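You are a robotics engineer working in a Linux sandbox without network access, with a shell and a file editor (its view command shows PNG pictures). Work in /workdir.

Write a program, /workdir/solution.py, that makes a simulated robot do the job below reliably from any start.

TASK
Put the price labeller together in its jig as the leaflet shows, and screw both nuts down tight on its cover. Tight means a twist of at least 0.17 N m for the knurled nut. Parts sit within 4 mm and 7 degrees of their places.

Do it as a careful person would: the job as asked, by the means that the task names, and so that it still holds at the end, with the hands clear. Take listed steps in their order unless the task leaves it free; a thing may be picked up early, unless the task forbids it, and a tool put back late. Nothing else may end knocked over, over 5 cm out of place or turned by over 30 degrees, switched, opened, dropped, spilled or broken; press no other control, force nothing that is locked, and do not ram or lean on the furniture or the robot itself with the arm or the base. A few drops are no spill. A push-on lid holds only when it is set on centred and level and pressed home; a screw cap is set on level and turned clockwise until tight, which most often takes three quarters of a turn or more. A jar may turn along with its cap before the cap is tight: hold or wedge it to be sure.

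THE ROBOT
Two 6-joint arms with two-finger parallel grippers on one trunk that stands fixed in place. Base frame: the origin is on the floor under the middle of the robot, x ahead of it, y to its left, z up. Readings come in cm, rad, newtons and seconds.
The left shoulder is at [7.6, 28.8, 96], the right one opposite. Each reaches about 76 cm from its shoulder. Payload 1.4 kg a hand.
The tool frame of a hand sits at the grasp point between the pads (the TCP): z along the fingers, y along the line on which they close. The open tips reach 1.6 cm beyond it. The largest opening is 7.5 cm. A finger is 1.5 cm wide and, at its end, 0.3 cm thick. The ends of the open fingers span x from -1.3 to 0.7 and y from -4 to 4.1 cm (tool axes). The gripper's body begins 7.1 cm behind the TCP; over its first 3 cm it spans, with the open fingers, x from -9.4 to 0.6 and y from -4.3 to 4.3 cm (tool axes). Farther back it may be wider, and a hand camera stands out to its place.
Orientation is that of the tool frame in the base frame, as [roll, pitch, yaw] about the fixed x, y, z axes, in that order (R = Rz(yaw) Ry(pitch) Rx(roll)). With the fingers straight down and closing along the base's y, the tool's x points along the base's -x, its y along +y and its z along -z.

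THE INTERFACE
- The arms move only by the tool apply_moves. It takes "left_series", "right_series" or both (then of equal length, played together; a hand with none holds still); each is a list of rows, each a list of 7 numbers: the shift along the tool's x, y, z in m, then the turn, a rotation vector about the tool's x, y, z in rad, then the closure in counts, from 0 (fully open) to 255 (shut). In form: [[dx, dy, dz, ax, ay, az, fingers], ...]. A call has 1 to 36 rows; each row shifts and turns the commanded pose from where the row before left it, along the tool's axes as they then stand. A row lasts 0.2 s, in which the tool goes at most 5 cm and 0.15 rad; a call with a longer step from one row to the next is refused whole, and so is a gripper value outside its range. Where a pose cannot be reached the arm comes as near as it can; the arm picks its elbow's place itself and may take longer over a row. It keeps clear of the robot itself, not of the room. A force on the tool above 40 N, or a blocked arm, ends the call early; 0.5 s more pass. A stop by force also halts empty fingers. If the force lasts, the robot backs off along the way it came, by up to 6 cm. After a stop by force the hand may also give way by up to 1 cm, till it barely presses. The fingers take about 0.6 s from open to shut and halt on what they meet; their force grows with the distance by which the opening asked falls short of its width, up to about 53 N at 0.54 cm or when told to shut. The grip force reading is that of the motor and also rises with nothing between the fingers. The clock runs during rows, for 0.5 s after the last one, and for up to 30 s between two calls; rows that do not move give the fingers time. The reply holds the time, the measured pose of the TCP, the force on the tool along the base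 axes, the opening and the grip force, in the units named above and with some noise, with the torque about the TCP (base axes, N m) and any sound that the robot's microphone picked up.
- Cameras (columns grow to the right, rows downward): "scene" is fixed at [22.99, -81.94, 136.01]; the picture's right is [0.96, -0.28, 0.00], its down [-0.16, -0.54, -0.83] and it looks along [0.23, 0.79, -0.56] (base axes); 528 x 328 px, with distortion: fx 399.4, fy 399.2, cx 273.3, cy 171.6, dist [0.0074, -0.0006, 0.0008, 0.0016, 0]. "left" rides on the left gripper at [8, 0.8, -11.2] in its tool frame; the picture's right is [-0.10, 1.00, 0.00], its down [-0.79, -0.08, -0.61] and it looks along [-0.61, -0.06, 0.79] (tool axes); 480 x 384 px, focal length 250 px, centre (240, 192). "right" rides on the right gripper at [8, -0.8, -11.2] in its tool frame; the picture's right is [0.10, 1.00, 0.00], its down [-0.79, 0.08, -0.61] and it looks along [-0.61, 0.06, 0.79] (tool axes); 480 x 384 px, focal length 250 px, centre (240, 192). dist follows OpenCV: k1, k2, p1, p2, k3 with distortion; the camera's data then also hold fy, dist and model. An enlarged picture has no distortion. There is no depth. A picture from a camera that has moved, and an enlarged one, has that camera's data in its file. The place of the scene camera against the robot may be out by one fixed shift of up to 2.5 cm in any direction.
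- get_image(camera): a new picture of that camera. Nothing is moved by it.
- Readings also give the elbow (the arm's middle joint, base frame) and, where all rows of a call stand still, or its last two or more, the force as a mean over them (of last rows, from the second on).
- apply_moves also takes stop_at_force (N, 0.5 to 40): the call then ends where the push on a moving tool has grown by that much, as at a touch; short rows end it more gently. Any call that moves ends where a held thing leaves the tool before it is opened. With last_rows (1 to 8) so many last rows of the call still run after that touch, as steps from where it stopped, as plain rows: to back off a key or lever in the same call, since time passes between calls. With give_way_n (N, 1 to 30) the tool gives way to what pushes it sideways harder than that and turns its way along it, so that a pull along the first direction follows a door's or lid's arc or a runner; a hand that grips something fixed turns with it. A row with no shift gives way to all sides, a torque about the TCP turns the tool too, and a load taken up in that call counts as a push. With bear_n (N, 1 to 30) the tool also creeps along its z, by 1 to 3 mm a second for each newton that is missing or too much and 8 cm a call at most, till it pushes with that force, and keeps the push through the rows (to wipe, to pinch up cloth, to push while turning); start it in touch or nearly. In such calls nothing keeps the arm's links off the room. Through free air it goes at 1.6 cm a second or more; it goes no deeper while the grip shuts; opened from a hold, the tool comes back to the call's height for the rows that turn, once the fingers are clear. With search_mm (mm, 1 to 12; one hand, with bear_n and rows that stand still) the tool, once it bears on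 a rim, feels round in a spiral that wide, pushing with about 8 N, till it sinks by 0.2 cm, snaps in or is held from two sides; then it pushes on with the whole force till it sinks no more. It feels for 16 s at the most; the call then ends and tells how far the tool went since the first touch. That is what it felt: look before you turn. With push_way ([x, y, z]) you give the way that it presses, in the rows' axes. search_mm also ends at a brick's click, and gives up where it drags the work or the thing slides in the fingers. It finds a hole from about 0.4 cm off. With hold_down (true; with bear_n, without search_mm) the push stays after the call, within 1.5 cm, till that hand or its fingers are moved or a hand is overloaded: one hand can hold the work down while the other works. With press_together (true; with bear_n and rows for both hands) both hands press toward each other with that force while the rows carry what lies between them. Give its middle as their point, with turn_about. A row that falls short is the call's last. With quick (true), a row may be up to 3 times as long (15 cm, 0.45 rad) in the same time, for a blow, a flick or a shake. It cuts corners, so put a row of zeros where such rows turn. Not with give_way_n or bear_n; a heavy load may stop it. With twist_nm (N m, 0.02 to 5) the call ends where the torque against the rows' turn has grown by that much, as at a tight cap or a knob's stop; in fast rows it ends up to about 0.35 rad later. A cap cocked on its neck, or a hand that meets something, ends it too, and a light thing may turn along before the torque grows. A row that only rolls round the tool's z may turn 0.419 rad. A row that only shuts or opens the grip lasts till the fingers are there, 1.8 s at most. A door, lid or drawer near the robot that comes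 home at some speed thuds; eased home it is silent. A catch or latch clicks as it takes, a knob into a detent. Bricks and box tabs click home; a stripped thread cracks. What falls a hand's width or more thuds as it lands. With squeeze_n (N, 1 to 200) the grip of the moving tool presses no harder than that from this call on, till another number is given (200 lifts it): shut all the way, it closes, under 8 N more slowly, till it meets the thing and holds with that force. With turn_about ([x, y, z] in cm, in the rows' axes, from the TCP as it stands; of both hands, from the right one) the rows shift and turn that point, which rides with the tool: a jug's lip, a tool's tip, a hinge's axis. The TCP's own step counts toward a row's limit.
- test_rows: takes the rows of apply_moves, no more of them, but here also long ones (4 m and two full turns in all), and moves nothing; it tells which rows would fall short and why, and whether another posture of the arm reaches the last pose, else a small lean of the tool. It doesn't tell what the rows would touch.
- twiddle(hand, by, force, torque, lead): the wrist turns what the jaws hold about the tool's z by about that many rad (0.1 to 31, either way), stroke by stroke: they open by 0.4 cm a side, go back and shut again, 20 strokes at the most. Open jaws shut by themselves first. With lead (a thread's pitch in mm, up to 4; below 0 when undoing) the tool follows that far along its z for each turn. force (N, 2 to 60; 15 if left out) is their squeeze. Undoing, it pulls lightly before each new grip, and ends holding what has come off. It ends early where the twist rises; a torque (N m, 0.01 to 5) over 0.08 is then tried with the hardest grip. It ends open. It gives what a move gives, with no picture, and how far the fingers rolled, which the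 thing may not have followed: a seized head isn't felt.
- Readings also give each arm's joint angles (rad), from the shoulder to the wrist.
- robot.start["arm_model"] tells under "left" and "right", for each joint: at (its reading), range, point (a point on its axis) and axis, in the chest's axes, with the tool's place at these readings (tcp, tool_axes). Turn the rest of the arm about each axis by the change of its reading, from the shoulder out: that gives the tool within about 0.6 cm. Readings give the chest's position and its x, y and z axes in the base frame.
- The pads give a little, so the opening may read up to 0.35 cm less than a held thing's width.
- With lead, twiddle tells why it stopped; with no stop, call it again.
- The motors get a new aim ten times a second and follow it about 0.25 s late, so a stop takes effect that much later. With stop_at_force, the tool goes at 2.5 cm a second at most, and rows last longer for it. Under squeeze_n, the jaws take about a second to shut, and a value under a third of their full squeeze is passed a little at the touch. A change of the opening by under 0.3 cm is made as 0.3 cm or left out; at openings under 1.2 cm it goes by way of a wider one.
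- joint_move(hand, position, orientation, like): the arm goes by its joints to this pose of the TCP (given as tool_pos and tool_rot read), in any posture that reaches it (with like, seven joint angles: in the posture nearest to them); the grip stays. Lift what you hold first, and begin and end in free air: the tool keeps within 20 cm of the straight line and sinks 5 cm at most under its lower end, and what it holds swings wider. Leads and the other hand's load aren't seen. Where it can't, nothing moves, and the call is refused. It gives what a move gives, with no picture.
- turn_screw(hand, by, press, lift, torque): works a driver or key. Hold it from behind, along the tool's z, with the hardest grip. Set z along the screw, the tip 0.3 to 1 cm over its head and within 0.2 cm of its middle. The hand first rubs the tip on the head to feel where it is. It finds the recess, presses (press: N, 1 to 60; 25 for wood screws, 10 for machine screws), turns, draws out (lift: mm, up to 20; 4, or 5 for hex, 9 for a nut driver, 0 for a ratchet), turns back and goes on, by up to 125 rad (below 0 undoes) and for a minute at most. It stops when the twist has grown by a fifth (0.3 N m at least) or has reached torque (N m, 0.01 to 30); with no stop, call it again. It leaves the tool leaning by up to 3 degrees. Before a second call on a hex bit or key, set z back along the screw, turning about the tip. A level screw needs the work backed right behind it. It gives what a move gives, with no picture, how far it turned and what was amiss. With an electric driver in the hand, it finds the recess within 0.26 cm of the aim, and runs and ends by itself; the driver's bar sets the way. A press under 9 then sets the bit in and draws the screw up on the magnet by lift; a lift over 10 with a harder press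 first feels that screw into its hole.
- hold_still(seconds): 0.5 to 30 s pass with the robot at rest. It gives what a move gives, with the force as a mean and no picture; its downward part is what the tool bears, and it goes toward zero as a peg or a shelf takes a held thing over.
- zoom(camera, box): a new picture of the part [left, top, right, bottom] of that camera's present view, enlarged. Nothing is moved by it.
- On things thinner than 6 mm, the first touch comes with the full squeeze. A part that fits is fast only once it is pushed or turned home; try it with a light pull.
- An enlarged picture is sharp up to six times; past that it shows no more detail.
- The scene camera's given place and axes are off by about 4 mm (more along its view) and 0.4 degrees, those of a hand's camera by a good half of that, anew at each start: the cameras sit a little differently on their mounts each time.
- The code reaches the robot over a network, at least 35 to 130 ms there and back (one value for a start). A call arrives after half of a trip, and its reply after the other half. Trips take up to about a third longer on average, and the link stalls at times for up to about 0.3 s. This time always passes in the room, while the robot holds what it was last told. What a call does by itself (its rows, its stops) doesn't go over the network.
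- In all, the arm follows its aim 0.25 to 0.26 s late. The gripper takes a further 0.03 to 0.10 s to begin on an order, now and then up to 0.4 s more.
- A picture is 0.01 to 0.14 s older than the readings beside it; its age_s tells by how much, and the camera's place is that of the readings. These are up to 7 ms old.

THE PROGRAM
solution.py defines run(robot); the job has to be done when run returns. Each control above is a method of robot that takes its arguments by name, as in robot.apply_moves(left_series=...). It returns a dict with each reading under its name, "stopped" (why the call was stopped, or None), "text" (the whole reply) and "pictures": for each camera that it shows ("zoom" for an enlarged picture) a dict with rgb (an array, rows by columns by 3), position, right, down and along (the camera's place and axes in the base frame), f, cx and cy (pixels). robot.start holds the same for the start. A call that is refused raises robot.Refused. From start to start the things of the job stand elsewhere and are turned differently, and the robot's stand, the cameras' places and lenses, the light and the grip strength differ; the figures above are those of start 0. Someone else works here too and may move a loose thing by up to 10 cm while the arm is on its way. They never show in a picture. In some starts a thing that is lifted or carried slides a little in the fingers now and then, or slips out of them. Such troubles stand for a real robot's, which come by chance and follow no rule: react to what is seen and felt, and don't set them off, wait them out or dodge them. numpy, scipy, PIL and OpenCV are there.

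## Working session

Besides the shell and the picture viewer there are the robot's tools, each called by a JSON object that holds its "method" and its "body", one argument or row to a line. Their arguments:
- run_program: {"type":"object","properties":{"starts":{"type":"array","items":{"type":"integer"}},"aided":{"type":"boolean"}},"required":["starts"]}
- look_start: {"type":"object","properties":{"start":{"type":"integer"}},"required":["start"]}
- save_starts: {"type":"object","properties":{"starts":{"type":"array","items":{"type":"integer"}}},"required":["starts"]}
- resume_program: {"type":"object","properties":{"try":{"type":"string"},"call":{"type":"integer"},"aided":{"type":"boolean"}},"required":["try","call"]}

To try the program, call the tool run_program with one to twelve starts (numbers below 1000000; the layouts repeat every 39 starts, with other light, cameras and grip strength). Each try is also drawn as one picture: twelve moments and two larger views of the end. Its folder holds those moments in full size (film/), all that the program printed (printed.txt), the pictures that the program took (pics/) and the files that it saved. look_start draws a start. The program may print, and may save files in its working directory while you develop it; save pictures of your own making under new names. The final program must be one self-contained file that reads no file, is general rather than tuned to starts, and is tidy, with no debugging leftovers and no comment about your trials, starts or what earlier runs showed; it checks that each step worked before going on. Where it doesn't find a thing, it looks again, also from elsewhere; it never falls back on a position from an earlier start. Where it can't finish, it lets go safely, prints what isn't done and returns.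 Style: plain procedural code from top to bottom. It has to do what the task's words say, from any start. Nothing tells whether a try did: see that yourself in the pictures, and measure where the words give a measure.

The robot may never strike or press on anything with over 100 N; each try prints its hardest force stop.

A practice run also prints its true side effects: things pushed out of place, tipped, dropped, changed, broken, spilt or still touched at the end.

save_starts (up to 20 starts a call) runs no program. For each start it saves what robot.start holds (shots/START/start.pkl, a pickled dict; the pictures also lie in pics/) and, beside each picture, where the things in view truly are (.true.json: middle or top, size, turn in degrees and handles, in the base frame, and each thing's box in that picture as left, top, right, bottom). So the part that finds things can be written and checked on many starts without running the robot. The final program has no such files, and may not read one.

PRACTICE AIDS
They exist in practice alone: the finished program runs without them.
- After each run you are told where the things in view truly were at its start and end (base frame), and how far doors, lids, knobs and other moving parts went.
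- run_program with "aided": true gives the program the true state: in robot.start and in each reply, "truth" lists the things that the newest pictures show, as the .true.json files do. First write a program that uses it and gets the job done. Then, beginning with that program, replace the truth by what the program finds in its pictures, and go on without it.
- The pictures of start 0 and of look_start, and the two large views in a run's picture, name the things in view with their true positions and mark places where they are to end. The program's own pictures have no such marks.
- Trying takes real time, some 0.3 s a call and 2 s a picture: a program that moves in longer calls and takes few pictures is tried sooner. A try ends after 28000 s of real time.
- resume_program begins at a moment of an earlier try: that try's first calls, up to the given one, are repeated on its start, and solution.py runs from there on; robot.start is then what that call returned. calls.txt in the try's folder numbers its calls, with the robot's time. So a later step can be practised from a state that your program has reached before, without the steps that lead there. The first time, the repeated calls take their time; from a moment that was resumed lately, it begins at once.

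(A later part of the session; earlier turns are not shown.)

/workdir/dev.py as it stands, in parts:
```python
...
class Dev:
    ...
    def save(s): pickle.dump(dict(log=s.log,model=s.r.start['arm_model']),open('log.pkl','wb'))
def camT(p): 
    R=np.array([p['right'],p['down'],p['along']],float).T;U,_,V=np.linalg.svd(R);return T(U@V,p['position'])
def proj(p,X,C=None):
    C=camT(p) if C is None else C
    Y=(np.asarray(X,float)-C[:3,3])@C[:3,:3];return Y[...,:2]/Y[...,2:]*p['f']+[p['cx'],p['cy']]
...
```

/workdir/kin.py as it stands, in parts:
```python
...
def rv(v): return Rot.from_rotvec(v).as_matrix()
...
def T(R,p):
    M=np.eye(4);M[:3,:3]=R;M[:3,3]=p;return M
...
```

View /tmp/a.png

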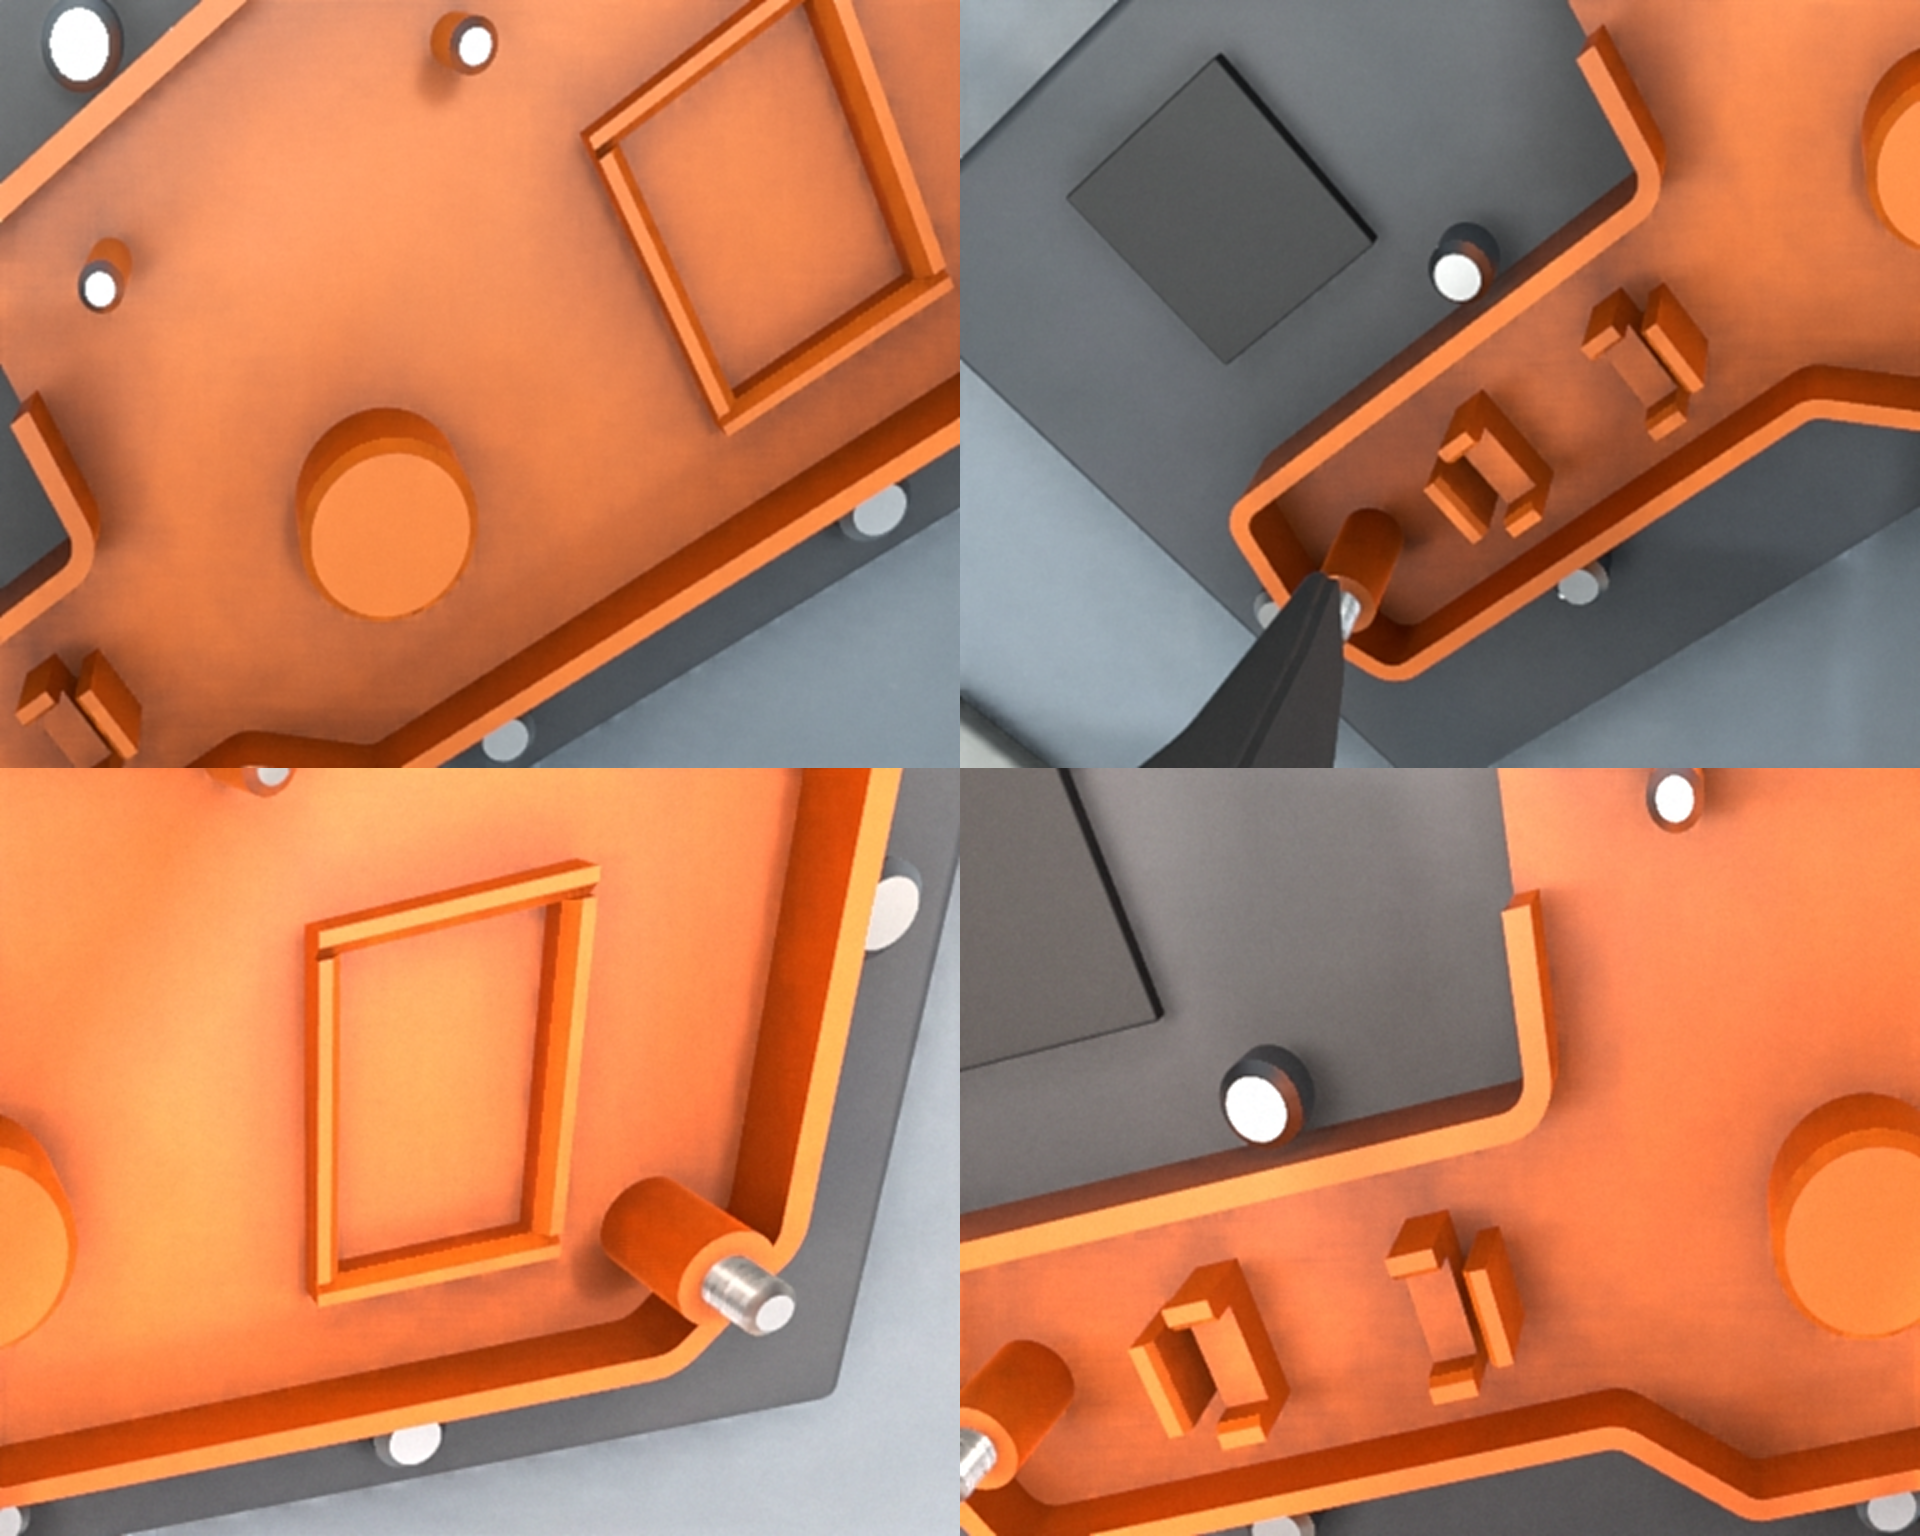

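View /tmp/b.png

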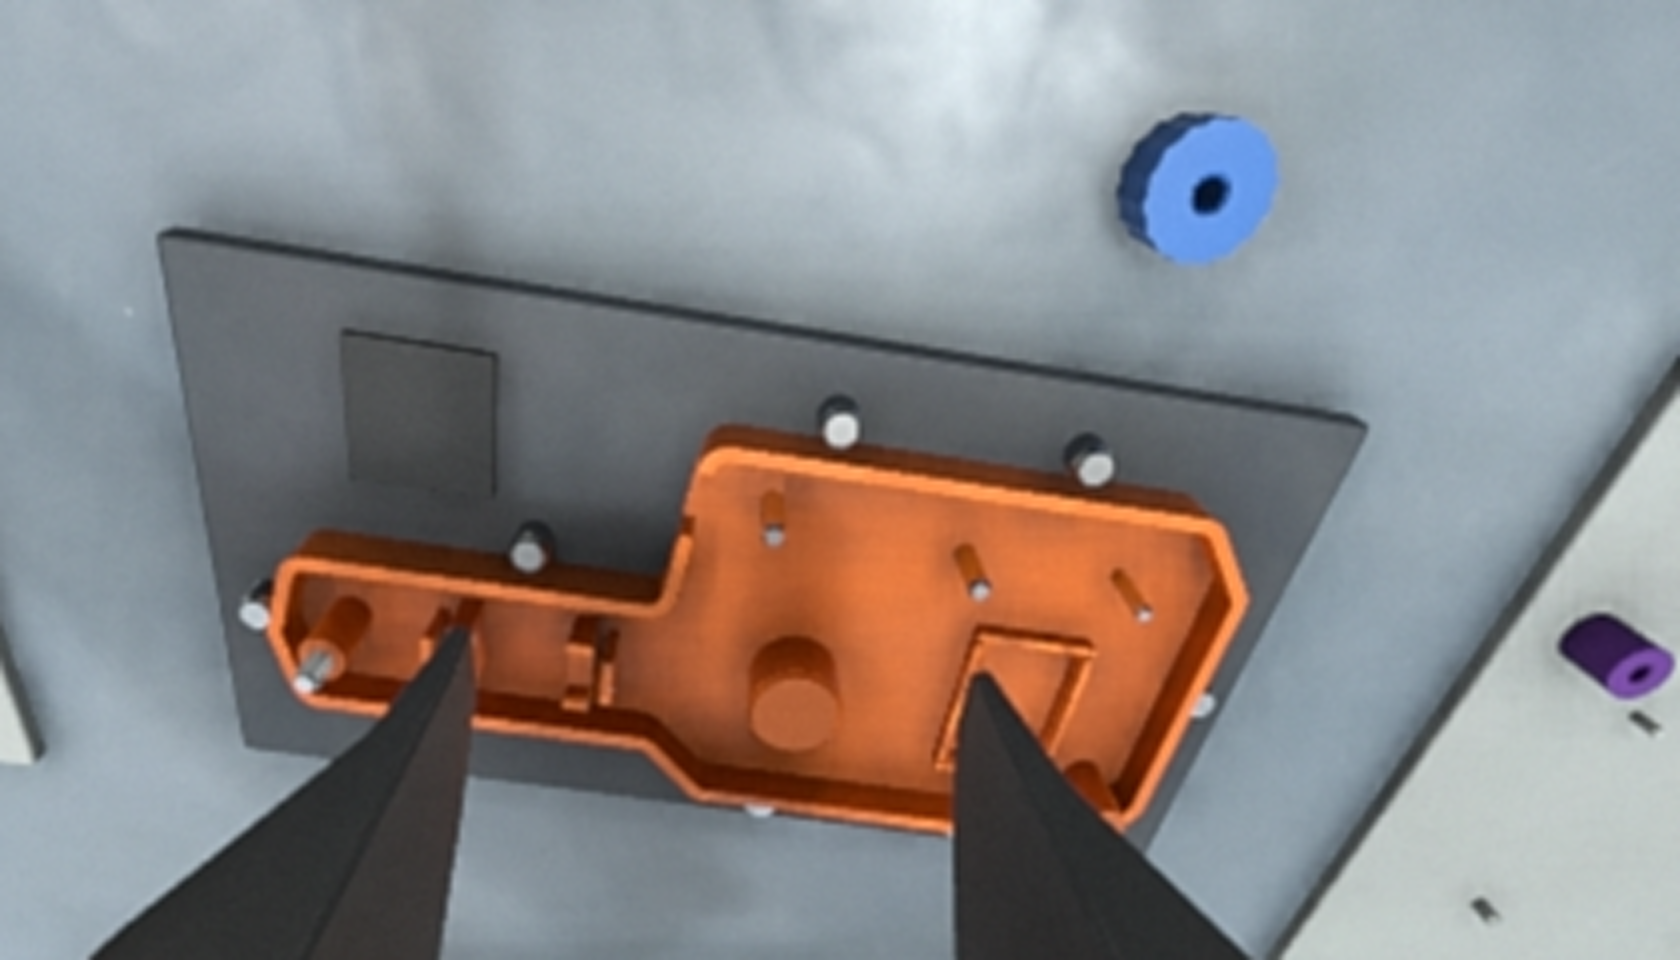

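```bash
cd /workdir; cat >> dev.py <<'EOF'
def rectify(p,C,z,x0,x1,y0,y1,s,grid=1):
    """top view: picture right = +y... rows = x growing downward"""
    import cv2
    X,Y=np.meshgrid(x0+(np.arange(int((x1-x0)*s))+.5)/s,y0+(np.arange(int((y1-y0)*s))+.5)/s,indexing='ij')
    u=proj(p,np.stack([X,Y,X*0+z],-1),C).astype(np.float32)-0.5
    im=cv2.remap(p['rgb'],u[...,0],u[...,1],cv2.INTER_CUBIC)
    if grid:
        o=im.copy()
        for x in np.arange(np.ceil(x0),x1,grid):
            cv2.line(o,(0,int((x-x0)*s)),(im.shape[1],int((x-x0)*s)),(0,255,255),1);cv2.putText(im,f'{x:g}',(2,int((x-x0)*s)-2),0,.45,(255,255,255),1)
        for y in np.arange(np.ceil(y0),y1,grid):
            cv2.line(o,(int((y-y0)*s),0),(int((y-y0)*s),im.shape[0]),(0,255,255),1);cv2.putText(im,f'{y:g}',(int((y-y0)*s)+2,12),0,.45,(255,255,255),1)
        im=cv2.addWeighted(im,.75,o,.25,0)
    return im
def show(ims,cols=1,fn='/tmp/a.png',s=1):
    import cv2
    h=max(i.shape[0] for i in ims);w=max(i.shape[1] for i in ims)
    ims=[np.pad(i,((0,h-i.shape[0]),(0,w-i.shape[1]),(0,0))) for i in ims]
    while len(ims)%cols: ims.append(ims[0]*0)
    M=np.vstack([np.hstack(ims[i:i+cols]) for i in range(0,len(ims),cols)])
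    if s!=1: M=cv2.resize(M,None,fx=s,fy=s,interpolation=cv2.INTER_AREA if s<1 else cv2.INTER_CUBIC)
    cv2.imwrite(fn,M[:,:,::-1])
EOF
python3 - <<'EOF'
import pickle,cv2
from dev import *
from scipy.optimize import least_squares
np.set_printoptions(precision=3,suppress=True,linewidth=150)
L=pickle.load(open('runs/004_start4/log.pkl','rb'))['log']
p=L[12]['pic'];C0=camT(p);C0[:3,3]-=[41,1,74]
X=np.array([[-7,-14,1.2],[-7,14,1.2],[7,-14,1.2]]);U=np.array([[160,238],[1367,430],[245,747]])/4+[60,0]
def mk(x): return T(rv(x[3:])@C0[:3,:3],C0[:3,3]+x[:3])
s=least_squares(lambda x:np.r_[(proj(p,X,mk(x))-U).ravel(),x[:3]*.1,x[3:]*2],np.zeros(6));C=mk(s.x);print(s.x,s.fun)
np.save('/tmp/C12.npy',C)
def back(u,z):
    d=C[:3,:3]@np.r_[(np.array(u)/4+[60,0]-[240,192])/p['f'],1];return C[:3,3]+d*(z-C[2,3])/d[2]
for n,u in dict(peg1=(841,429),peg2=(1097,467),peg3=(528,555),peg4=(255,611),peg5=(1202,705),peg6=(760,805)).items(): print(n,back(u,2.4))
for n,b,t in (('lever',(772,502),(773,537)),('wheel',(966,556),(981,590)),('roller',(1122,579),(1145,614)),('hub',(793,680),(795,714)),('stud',(350,618),(306,682))):
    print(n,back(b,1.6),[back(t,z)[:2] for z in (3.2,3.6,4,5.3)])
show([rectify(p,C,2.9,-7.5,7.5,-14.5,14.5,60)])
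EOF
```

```text
[ 0.845  0.571  0.519 -0.083  0.05   0.038] [-0.014 -0.02  -0.008  0.008  0.029  0.017  0.084  0.057  0.052 -0.166  0.1    0.076]
peg1 [-5.496  1.882  2.4  ]
peg2 [-5.547  7.825  2.4  ]
peg3 [-1.25  -5.211  2.4  ]
peg4 [  1.525 -12.436   2.4  ]
peg5 [ 0.057 12.63   2.4  ]
peg6 [5.409 1.738 2.4  ]
lever [-3.275  0.635  1.6  ] [array([-3.015,  0.741]), array([-3.172,  0.724]), array([-3.33 ,  0.707]), array([-3.842,  0.652])]
wheel [-2.667  5.683  1.6  ] [array([-2.499,  5.875]), array([-2.665,  5.767]), array([-2.832,  5.659]), array([-3.374,  5.307])]
roller [-2.697  9.682  1.6  ] [array([-2.531,  9.877]), array([-2.697,  9.698]), array([-2.863,  9.518]), array([-3.403,  8.935])]
hub [1.598 2.027 1.6  ] [array([1.702, 2.109]), array([1.461, 2.068]), array([1.219, 2.027]), array([0.435, 1.893])]
stud [  1.756 -10.224   1.6  ] [array([  2.988, -10.905]), array([  2.724, -10.715]), array([  2.46 , -10.525]), array([ 1.601, -9.907])]
```

View /tmp/a.png

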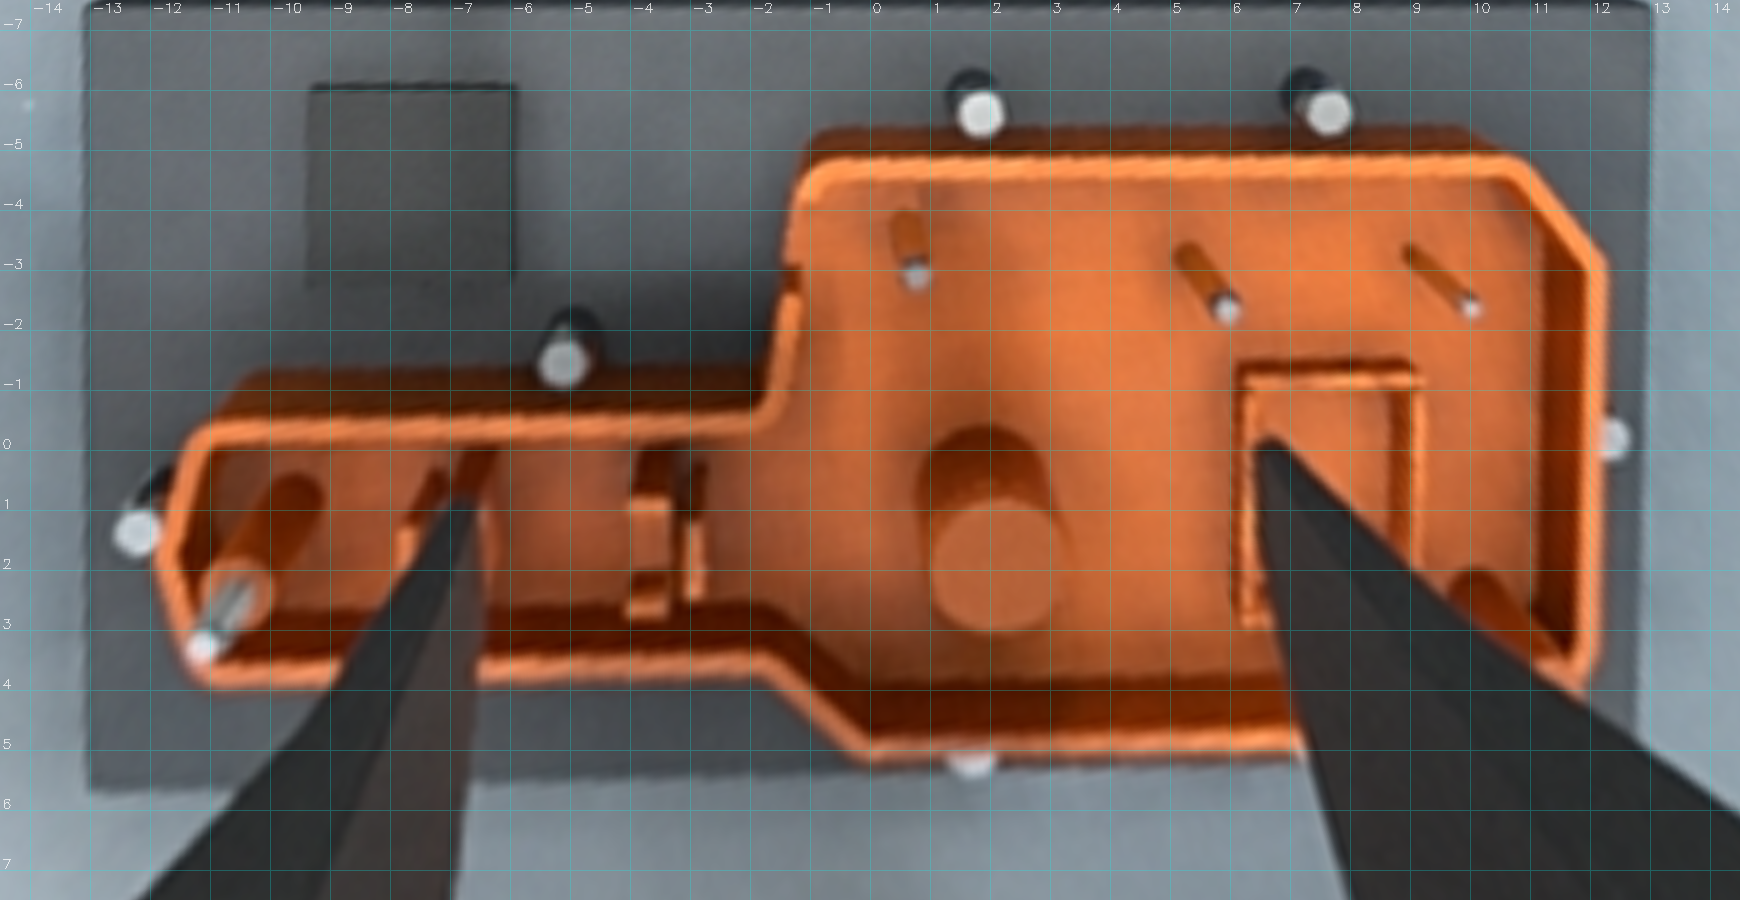

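```bash
mkdir -p /workdir/src; cd /workdir; cat > src/a_geometry.py <<'EOF'
"""Put the price labeller together in its jig and tighten both nuts.

Lengths are in cm, angles in rad unless a name says degrees. Poses are 4 x 4 matrices in the base frame.
"""
import cv2
import numpy as np
from scipy import ndimage
from scipy.optimize import least_squares
from scipy.spatial.transform import Rotation

HANDS = ("left", "right")
UP = np.array([0.0, 0.0, 1.0])


# ---------------------------------------------------------------- geometry

def turn(vector):
    return cv2.Rodrigues(np.asarray(vector, float))[0]


def turn_vector(rotation):
    return Rotation.from_matrix(rotation).as_rotvec()


def frame(position=(0, 0, 0), rotation=None):
    pose = np.eye(4)
    pose[:3, 3] = position
    if rotation is not None:
        pose[:3, :3] = rotation
    return pose


def flat(x, y, z, yaw=0.0):
    return frame((x, y, z), turn((0, 0, yaw)))


def inverse(pose):
    return frame(-pose[:3, :3].T @ pose[:3, 3], pose[:3, :3].T)


def carry(pose, points):
    return np.asarray(points, float) @ pose[:3, :3].T + pose[:3, 3]


def shifted(pose, shift):
    return frame(pose[:3, 3] + shift, pose[:3, :3])


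def nudged(pose, step, pivot):
    """The pose shifted by step[:3] and turned by step[3:] about the pivot."""
    rotation = turn(step[3:])
    return frame(pivot + step[:3] - rotation @ pivot, rotation) @ pose


def difference(pose, other):
    """Shift and turn that lead from the other pose to this one."""
    return np.r_[pose[:3, 3] - other[:3, 3], turn_vector(pose[:3, :3] @ other[:3, :3].T)]


def unit(vector):
    return vector / np.maximum(np.linalg.norm(vector, axis=-1, keepdims=True), 1e-9)


def squared_up(matrix):
    left, _, right = np.linalg.svd(np.asarray(matrix, float))
    return left @ right


def heading(pose):
    return np.arctan2(pose[1, 0], pose[0, 0])


def lean(pose):
    return np.arccos(np.clip(pose[2, 2], -1, 1))


def wrapped(angle, period=2 * np.pi):
    return (angle + period / 2) % period - period / 2


# ---------------------------------------------------------------- shapes as edges and convex solids

def new_shape():
    return {"points": np.zeros((0, 3)), "tangents": np.zeros((0, 3)), "barrels": [], "solids": []}


def add_line(shape, start, end, step=0.3, margin=0.1):
    start, end = np.array(start, float), np.array(end, float)
    length = np.linalg.norm(end - start)
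    margin = min(margin, 0.3 * length)
    along = np.linspace(margin, length - margin, max(2, int(length / step)))
    tangent = (end - start) / length
    shape["points"] = np.vstack([shape["points"], start + along[:, None] * tangent])
    shape["tangents"] = np.vstack([shape["tangents"], np.tile(tangent, (len(along), 1))])


def add_loop(shape, corners, z, step=0.3, margin=0.1):
    for start, end in zip(corners, np.roll(corners, -1, axis=0)):
        add_line(shape, (*start, z), (*end, z), step, margin)


def add_ring(shape, x, y, radius, z, count=24):
    angle = np.arange(count) * 2 * np.pi / count
    spokes = np.c_[np.cos(angle), np.sin(angle), 0 * angle]
    shape["points"] = np.vstack([shape["points"], (x, y, z) + radius * spokes])
    shape["tangents"] = np.vstack([shape["tangents"], np.cross(UP, spokes)])


def prism(corners, low, high):
    """Planes (outward normal, offset) of an upright convex prism."""
    corners = np.array(corners, float)
    sides = np.roll(corners, -1, axis=0) - corners
    normals = unit(np.c_[sides[:, 1], -sides[:, 0]])
    normals *= np.sign(np.sum(normals * (corners - corners.mean(0)), 1))[:, None]
    walls = np.c_[normals, np.zeros(len(corners)), -np.sum(normals * corners, 1)]
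    return np.vstack([walls, (0, 0, 1, -high), (0, 0, -1, low)])


def rectangle(x0, x1, y0, y1):
    return np.array([(x0, y0), (x1, y0), (x1, y1), (x0, y1)], float)


def disc(x, y, radius, count=12):
    angle = np.arange(count) * 2 * np.pi / count
    return np.c_[x + radius * np.cos(angle), y + radius * np.sin(angle)]


def add_block(shape, corners, low, high, step=0.3):
    add_loop(shape, corners, high, step)
    add_loop(shape, corners, low, step)
    shape["solids"].append(prism(corners, low, high))


def add_post(shape, x, y, radius, low, high, chamfer=(0.0, 0.0), count=24):
    """An upright cylinder whose top may be chamfered by (inward, downward)."""
    shoulder = high - chamfer[1]
    add_ring(shape, x, y, radius, low, count)
    add_ring(shape, x, y, radius, shoulder, count)
    shape["barrels"].append((x, y, radius, low, shoulder))
    shape["solids"].append(prism(disc(x, y, radius), low, shoulder))
    if chamfer[1]:
        add_ring(shape, x, y, radius - chamfer[0], high, count)
        shape["solids"].append(prism(disc(x, y, radius - 0.7 * chamfer[0]), shoulder - 0.1, high))


def inset(corners, distance):
    """An anticlockwise outline moved inward."""
    sides = unit(np.roll(corners, -1, axis=0) - corners)
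    after = np.c_[-sides[:, 1], sides[:, 0]]
    before = np.roll(after, 1, axis=0)
    return corners + distance * (after + before) / (1 + np.sum(after * before, 1))[:, None]


def placed(solids, pose):
    back = inverse(pose)
    return [planes @ back for planes in solids]


def hidden(points, eye, solids, grow=-0.02):
    """Which points the solids hide from the eye."""
    rays = eye - points
    length = np.linalg.norm(rays, axis=1)
    rays = rays / length[:, None]
    covered = np.zeros(len(points), bool)
    for planes in solids:
        height = points @ planes[:, :3].T + planes[:, 3] - grow
        rate = rays @ planes[:, :3].T
        crossing = -height / np.where(np.abs(rate) < 1e-9, 1e-9, rate)
        entry = np.where(rate < -1e-9, crossing, 0).max(1)
        leave = np.minimum(np.where(rate >= -1e-9, crossing, np.inf).min(1), length)
        covered |= leave > entry + 0.01
    return covered


def clearance(points, solids):
    """Distance (at least) from each point to the nearest of the solids."""
    gap = np.full(len(points), np.inf)
    for planes in solids:
        gap = np.minimum(gap, (points @ planes[:, :3].T + planes[:, 3]).max(1))
    return gap

EOF
cat > src/c_fit.py <<'EOF'

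# ---------------------------------------------------------------- fitting a shape to pictures

def project(view, points):
    seen = carry(inverse(view["pose"]), points)
    return seen[..., :2] / np.maximum(seen[..., 2:], 1e-3) * view["f"] + view["centre"]


def sample(image, pixels):
    pixels = (pixels - 0.5).astype(np.float32)
    return cv2.remap(image, pixels[..., 0], pixels[..., 1], cv2.INTER_LINEAR, borderMode=cv2.BORDER_REPLICATE)


def in_picture(view, pixels, border=0):
    height, width = view["rgb"].shape[:2]
    return np.all((pixels > border) & (pixels < (width - border, height - border)), axis=-1)


def outline(shape, eye):
    """The shape's edges and the contours of its round parts, in its own frame."""
    points, tangents = [shape["points"]], [shape["tangents"]]
    for x, y, radius, low, high in shape["barrels"]:
        away = np.hypot(eye[0] - x, eye[1] - y)
        bearing = np.arctan2(eye[1] - y, eye[0] - x)
        for side in (-1, 1):
            angle = bearing + side * np.arccos(min(1.0, radius / away))
            z = np.linspace(low, high, 10)[1:-1]
            points.append(np.c_[0 * z + x + radius * np.cos(angle), 0 * z + y + radius * np.sin(angle), z])
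            tangents.append(np.tile(UP, (len(z), 1)))
    return np.vstack(points), np.vstack(tangents)


def visible_edges(shape, pose, view, blockers):
    eye = view["pose"][:3, 3]
    own_eye = carry(inverse(pose), eye)
    points, tangents = outline(shape, own_eye)
    world = carry(pose, points)
    keep = np.flatnonzero(in_picture(view, project(view, world), 4) & ((world - eye) @ view["pose"][:3, 2] > 2))
    keep = keep[~hidden(points[keep], own_eye, shape["solids"])]
    keep = keep[~hidden(world[keep], eye, view["blockers"] + list(blockers), grow=0.08)]
    return keep, points[keep], tangents[keep]


def edge_strength(view, pixels, normals, reach):
    """How strong an edge is at each offset along each normal, from 0 to 1."""
    offsets = np.arange(-reach - 1, reach + 2)
    across = pixels[:, None] + offsets[None, :, None] * normals[:, None]
    along = np.c_[-normals[:, 1], normals[:, 0]][:, None]
    colours = sum(sample(view["smooth"], across + k * along) for k in (-2, -1, 0, 1, 2)) / 5
    change = np.linalg.norm(colours[:, 2:] - colours[:, :-2], axis=2)
    return change / (change + 0.12 * colours[:, 1:-1].max(2) + 6)


def edge_terms(view, pose, points, tangents, pivot):
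    """Pixels and normals of edge points, and how a step of the pose moves them along these normals."""
    world = carry(pose, points)
    pixels = project(view, world)
    along = unit(project(view, world + 0.01 * tangents @ pose[:3, :3].T) - pixels)
    normals = np.c_[-along[:, 1], along[:, 0]]
    seen = carry(inverse(view["pose"]), world)
    slope = np.c_[normals, -np.sum(normals * seen[:, :2], 1) / seen[:, 2]] * view["f"] / seen[:, 2:]
    slope = slope @ view["pose"][:3, :3].T
    return pixels, normals, np.c_[slope, np.cross(world - pivot, slope)]


def nearest_edges(strength, width):
    """Offset and strength of the likeliest edge on each profile."""
    reach = strength.shape[1] // 2
    offsets = np.arange(-reach, reach + 1)
    peaks = np.zeros_like(strength)
    inner = strength[:, 1:-1]
    peaks[:, 1:-1] = inner * (inner >= strength[:, :-2]) * (inner > strength[:, 2:]) * (inner > 0.17)
    best = np.clip(np.argmax(peaks * np.exp(-0.5 * (offsets / width) ** 2), 1), 1, 2 * reach - 1)
    rows = np.arange(len(best))
    before, at, after = (s / (1 - s) for s in (strength[rows, best + k] for k in (-1, 0, 1)))
    return offsets[best] + 0.5 * (before - after) / np.minimum(before - 2 * at + after, -1e-6), peaks[rows, best]


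def coarse_step(terms, information, reach):
    """The step of the pose that lays most edge points on edges, by an annealed random search."""
    random = np.random.default_rng(0)
    mean, spread = np.zeros(6), np.linalg.inv(information)
    for blur in (0.3, 0.2, 0.14, 0.1, 0.07, 0.05):
        steps = mean + random.standard_normal((500, 6)) @ np.linalg.cholesky(spread).T
        score = np.zeros(len(steps))
        for strength, slope in terms:
            half = strength.shape[1] // 2
            soft = ndimage.maximum_filter1d(strength, 1 + 2 * int(0.5 * blur * half * min(1, 0.8 / reach)), axis=1)
            soft = ndimage.gaussian_filter1d(soft, max(0.5, 0.4 * blur * half * min(1, 0.8 / reach)), axis=1)
            soft[:, [0, -1]] = np.median(soft)
            index = np.clip(np.rint(slope @ steps.T).astype(int) + half, 0, 2 * half)
            score += np.take_along_axis(soft, index, 1).sum(0)
        best = steps[np.argsort(-score)[:30]]
        mean, spread = best.mean(0), 1.3 * np.cov(best.T) + 0.03 * spread
    return best[0]


def fit_shape(shape, pose, views, spread, reach=0.5, pivot=None, blockers=(), axes=np.eye(3)):
    """Move the shape onto the edges in the views.

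    The spread is the uncertainty of the given pose: three shifts and three turns about the pivot, along the
    given axes. Gives the pose, the share of its visible edges that the views bear out, and their number.
    """
    start = pose
    pivot = pose[:3, 3] if pivot is None else pivot
    both = np.kron(np.eye(2), axes)
    information = both @ np.diag(1 / np.square(spread)) @ both.T
    widths = [reach] * (reach > 0.2) + [reach / 2] * (reach > 0.6) + [0.15, 0.08, 0.05, 0.03]
    for width in widths:
        if width >= 0.08:
            edges = [(view, *visible_edges(shape, pose, view, blockers)[1:]) for view in views]
            edges = [entry for entry in edges if len(entry[1]) > 3]
            if not edges:
                return pose, 0.0, 0
        terms, slopes, offsets, strengths, scales = [], [], [], [], []
        for view, points, tangents in edges:
            pixels, normals, slope = edge_terms(view, pose, points, tangents, pivot)
            per_cm = np.median(np.linalg.norm(slope[:, :3], axis=1))
            soft = max(width * per_cm, 1.2)
            strength = edge_strength(view, pixels, normals, int(soft if width > 0.2 else 2 * soft) + 2)
            offset, peak = nearest_edges(strength, soft)
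            terms.append((strength, slope))
            slopes.append(slope)
            offsets.append(offset)
            strengths.append(peak)
            scales.append(np.full(len(offset), max(0.4 * soft, 0.6)))
        if width > 0.2:
            pose = nudged(pose, coarse_step(terms, information * (reach / width) ** 2, width), pivot)
            continue
        slope, offset, peak, scale = (np.concatenate(part) for part in (slopes, offsets, strengths, scales))
        moved = np.r_[carry(pose @ inverse(start), pivot) - pivot, difference(pose, start)[3:]]
        step = np.zeros(6)
        for _ in range(5):
            weight = peak / (1 + ((offset - slope @ step) / scale) ** 2) ** 2 / (2 * scale) ** 2
            step = np.linalg.solve((slope.T * weight) @ slope + information,
                                   (slope.T * weight) @ offset - information @ moved)
        pose = nudged(pose, step, pivot)
    return pose, np.mean((np.abs(offset - slope @ step) < 2 * scale) & (peak > 0.25)), len(offset)

EOF
cat > vis.py <<'EOF'
import glob,pickle
for _f in ('a_geometry','c_fit'): exec(open(f'/workdir/src/{_f}.py').read())
from dev import camT,show,rectify,pose as readpose
np.set_printoptions(precision=3,suppress=True,linewidth=170)
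def mkview(p,C=None,blockers=()):
    return dict(rgb=p['rgb'],smooth=cv2.GaussianBlur(p['rgb'].astype(np.float32),(0,0),0.7),pose=camT(p) if C is None else C,f=p['f'],centre=np.array([p['cx'],p['cy']]),blockers=list(blockers))
def overlay(view,items,s=2,col=(0,255,0)):
    im=cv2.resize(view['rgb'],None,fx=s,fy=s,interpolation=cv2.INTER_CUBIC)
    for shape,pose in items:
        _,P,_=visible_edges(shape,pose,view,[])
        for u in project(view,carry(pose,P)): cv2.circle(im,(int((u[0]*s-.5)*16),int((u[1]*s-.5)*16)),int(16*max(.6,s*.6)),col,-1,cv2.LINE_AA,4)
    return im
def hull(pts):
    from scipy.spatial import ConvexHull
    return np.unique(ConvexHull(np.array(pts,float)).equations.round(6),axis=0)
def rough_hand(width):
    S=[hull([(x,y,z) for x in (-10,1.0) for y in (-10,10) for z in (-7,-20)])]
    for s in (-1,1):
        h=width/2
        S.append(hull([(0.7,s*h,1.7),(-0.7,s*h,1.7),(0.7,s*(h+.4),1.7),(-0.7,s*(h+.4),1.7),(0.7,s*h,-7),(-8,s*h,-7),(0.7,s*(h+3.3),-7),(-8,s*(h+3.3),-7),(-2,s*(h+1),-1)]))
    return S
EOF
cat > casefit.py <<'EOF'
from vis import *
import json,os
P0=dict(ax=-4.85,ay=-1.1,by=10.9,cx=-3.1,cy=12.15,dx=3.7,ey=10.9,ex=5.15,fy=-0.3,gx=3.75,gy=-1.9,hx=3.85,hy=-11.3,ix=1.7,iy=-11.9,jx=-0.45,jy=-11.25,kx=-0.7,ky=-1.75,
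 rim=2.9,floor=1.6,foot=1.25,wall=0.33,
 p1x=-3.2,p1y=0.68,p1r=0.25,p1h=3.7,p1c=0.1,p2x=-2.67,p2y=5.72,p2r=0.25,p2h=3.6,p2c=.1,p3x=-2.7,p3y=9.69,p3r=0.18,p3h=3.6,p3c=.07,pd=0.15,
 hubx=1.55,huby=2.05,hubr=1.2,hubh=3.2,hubc=.12,hubd=.2,
 s1x=1.68,s1y=-10.05,s2x=3.55,s2y=10.6,br=0.55,bh=3.9,sr=0.28,sh=5.3,sc=.1,sd=.15,
 kx0=-1.05,kx1=3.0,ky0=6.45,ky1=9.25,kw=0.2,kh=2.2,
 g1x=-5.5,g1y=1.88,g2x=-5.5,g2y=7.82,g3x=-1.25,g3y=-5.2,g4x=1.55,g4y=-12.44,g5x=0.06,g5y=12.65,g6x=5.6,g6y=1.8,g7x=5.6,g7y=7.8,g8x=4.3,g8y=-7,gr=0.5,gh=2.4,gc=.13,gd=.25,
 jx0=-7,jx1=7,jy0=-14,jy1=14,jh=1.2,qx0=-5.7,qx1=-2.2,qy0=-9.9,qy1=-6.3,qh=1.55,
 cx0=1.65,c1y=-3.7,c2y=-6.75,cw=0.35,cin=0.68,cout=0.95,ch=2.9,e1y=-2.95,e2y=-7.55,ew=0.13,el=0.6,eh=3.0)
def build(p):
    g=type('o',(),p);s=new_shape()
    O=np.array([(g.ax,g.ay),(g.kx,g.ky),(g.jx,g.jy),(g.ix,g.iy),(g.hx,g.hy),(g.gx,g.gy),(g.ex,g.fy),(g.ex,g.ey),(g.dx,g.cy),(g.cx,g.cy),(g.ax,g.by)])
    I=inset(O,g.wall)
    for k in range(len(O)):
        n=(k+1)%len(O);a,b,c,d=O[k],O[n],I[k],I[n]
        if k==0: a=a+(b-a)*.58;c=c+(d-c)*.58
        for u,v,z in ((a,b,g.rim),(c,d,g.rim),(a,b,g.foot),(c,d,g.floor)): add_line(s,(*u,z),(*v,z),0.35,0.4)
        s['solids'].append(prism([a,b,d,c],g.foot,g.rim))
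    for k in '123': add_post(s,p[f'p{k}x'],p[f'p{k}y'],p[f'p{k}r'],g.floor,p[f'p{k}h'],(p[f'p{k}c'],g.pd),10)
    add_post(s,g.hubx,g.huby,g.hubr,g.floor,g.hubh,(g.hubc,g.hubd))
    for k in '12':
        add_post(s,p[f's{k}x'],p[f's{k}y'],g.br,g.floor,g.bh,count=14);add_post(s,p[f's{k}x'],p[f's{k}y'],g.sr,g.bh,g.sh,(g.sc,g.sd),10)
    for k in '12345678': add_post(s,p[f'g{k}x'],p[f'g{k}y'],g.gr,g.jh,g.gh,(g.gc,g.gd),10)
    for r in ((g.kx0,g.kx0+g.kw,g.ky0,g.ky1),(g.kx1-g.kw,g.kx1,g.ky0,g.ky1),(g.kx0,g.kx1,g.ky0,g.ky0+g.kw),(g.kx0,g.kx1,g.ky1-g.kw,g.ky1)): s['solids'].append(prism(rectangle(*r),g.floor,g.kh))
    R=rectangle(g.kx0,g.kx1,g.ky0,g.ky1)
    for c in (R,inset(R,g.kw)):
        for z in (g.floor,g.kh): add_loop(s,c,z,0.35,0.3)
    add_loop(s,rectangle(g.jx0,g.jx1,g.jy0,g.jy1),g.jh,0.7,0.5)
    add_loop(s,rectangle(g.qx0,g.qx1,g.qy0,g.qy1),g.qh,0.5)
    for y in (g.c1y,g.c2y):
        for a,b in ((g.cin,g.cout),(-g.cout,-g.cin)): add_block(s,rectangle(g.cx0+a,g.cx0+b,y-g.cw,y+g.cw),g.floor,g.ch)
        s['solids'].append(prism(rectangle(g.cx0-g.cin,g.cx0+g.cin,y-g.cw,y+g.cw),g.floor,2.3))
    for y in (g.e1y,g.e2y): add_block(s,rectangle(g.cx0-g.el,g.cx0+g.el,y-g.ew,y+g.ew),g.floor,g.eh)
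    return s
def groups(fn,org):
    L=pickle.load(open(fn,'rb'))['log'];G=[]
    for i in range(0,len(L),3):
        e=L[i];Tt=shifted(readpose(e['read'],e['hand']),-np.array(org));C=shifted(camT(e['pic']),-np.array(org))
        vs=[mkview(x['pic'],C,placed(rough_hand(7.5),Tt)) for x in L[i:i+3]]
        G.append(dict(views=vs,C=C,tool=Tt,e=e,K=np.eye(4),org=org))
    return G
if __name__=='__main__':
    import time
    G=groups('runs/004_start4/log.pkl',(41,1,74));s=build(P0);print(len(s['points']),len(s['solids']));ims=[]
    for g in G:
        t=time.time()
        K,sc,n=fit_shape(s,np.eye(4),g['views'][:1],[.5,.5,.5,.06,.06,.06],3.0,g['C'][:3,3])
        K,sc2,n=fit_shape(s,K,g['views'][:1],[.3,.3,.3,.02,.02,.02],0.7,g['C'][:3,3])
        g['K']=K;print(g['e']['hand'],round(sc,2),round(sc2,2),n,difference(inverse(K)@g['tool'],g['tool']),round(time.time()-t,2))
        ims.append(overlay(g['views'][0],[(s,K)],1)[:260])
    show(ims,4);pickle.dump([g['K'] for g in G],open('/tmp/K4.pkl','wb'))
EOF
python3 casefit.py
```

```text
1590 53
right 0.74 0.74 1322 [-0.122 -0.181 -0.467 -0.095  0.025  0.027] 0.29
right 0.76 0.75 991 [-0.287  0.137 -0.339 -0.065  0.018  0.048] 0.22
right 0.76 0.77 980 [-0.284  0.326 -0.328 -0.062  0.026  0.052] 0.21
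right 0.7 0.71 1235 [ 0.266 -0.938 -0.484 -0.073  0.028  0.039] 0.25
right 0.8 0.81 1084 [ 0.021 -0.117 -0.111 -0.079  0.025  0.036] 0.24
right 0.69 0.69 1170 [ 0.086 -0.641 -0.36  -0.079  0.026  0.034] 0.26
right 0.59 0.75 847 [-0.388 -0.672  0.146 -0.064  0.027  0.036] 0.22
left 0.62 0.66 1047 [-0.777  1.254 -2.008  0.108  0.057 -0.076] 0.21
left 0.73 0.74 1200 [ 0.72   1.538 -0.069  0.042 -0.004 -0.093] 0.25
left 0.77 0.77 1261 [-0.075  1.384 -0.599  0.032  0.02  -0.097] 0.25
left 0.77 0.76 1018 [ 0.433  1.303 -0.278  0.026  0.007 -0.082] 0.2
left 0.8 0.79 1113 [-0.087  1.337 -0.619  0.03   0.037 -0.099] 0.23
left 0.71 0.72 1133 [ 0.39   1.056 -1.333  0.07  -0.025 -0.068] 0.23
left 0.79 0.82 1034 [ 0.351  1.82  -0.485  0.015  0.006 -0.104] 0.24
left 0.61 0.62 784 [ 0.322  0.939 -0.677  0.053  0.013 -0.098] 0.21
left 0.66 0.67 1184 [ 0.433  1.572 -0.457  0.046  0.001 -0.101] 0.26
```

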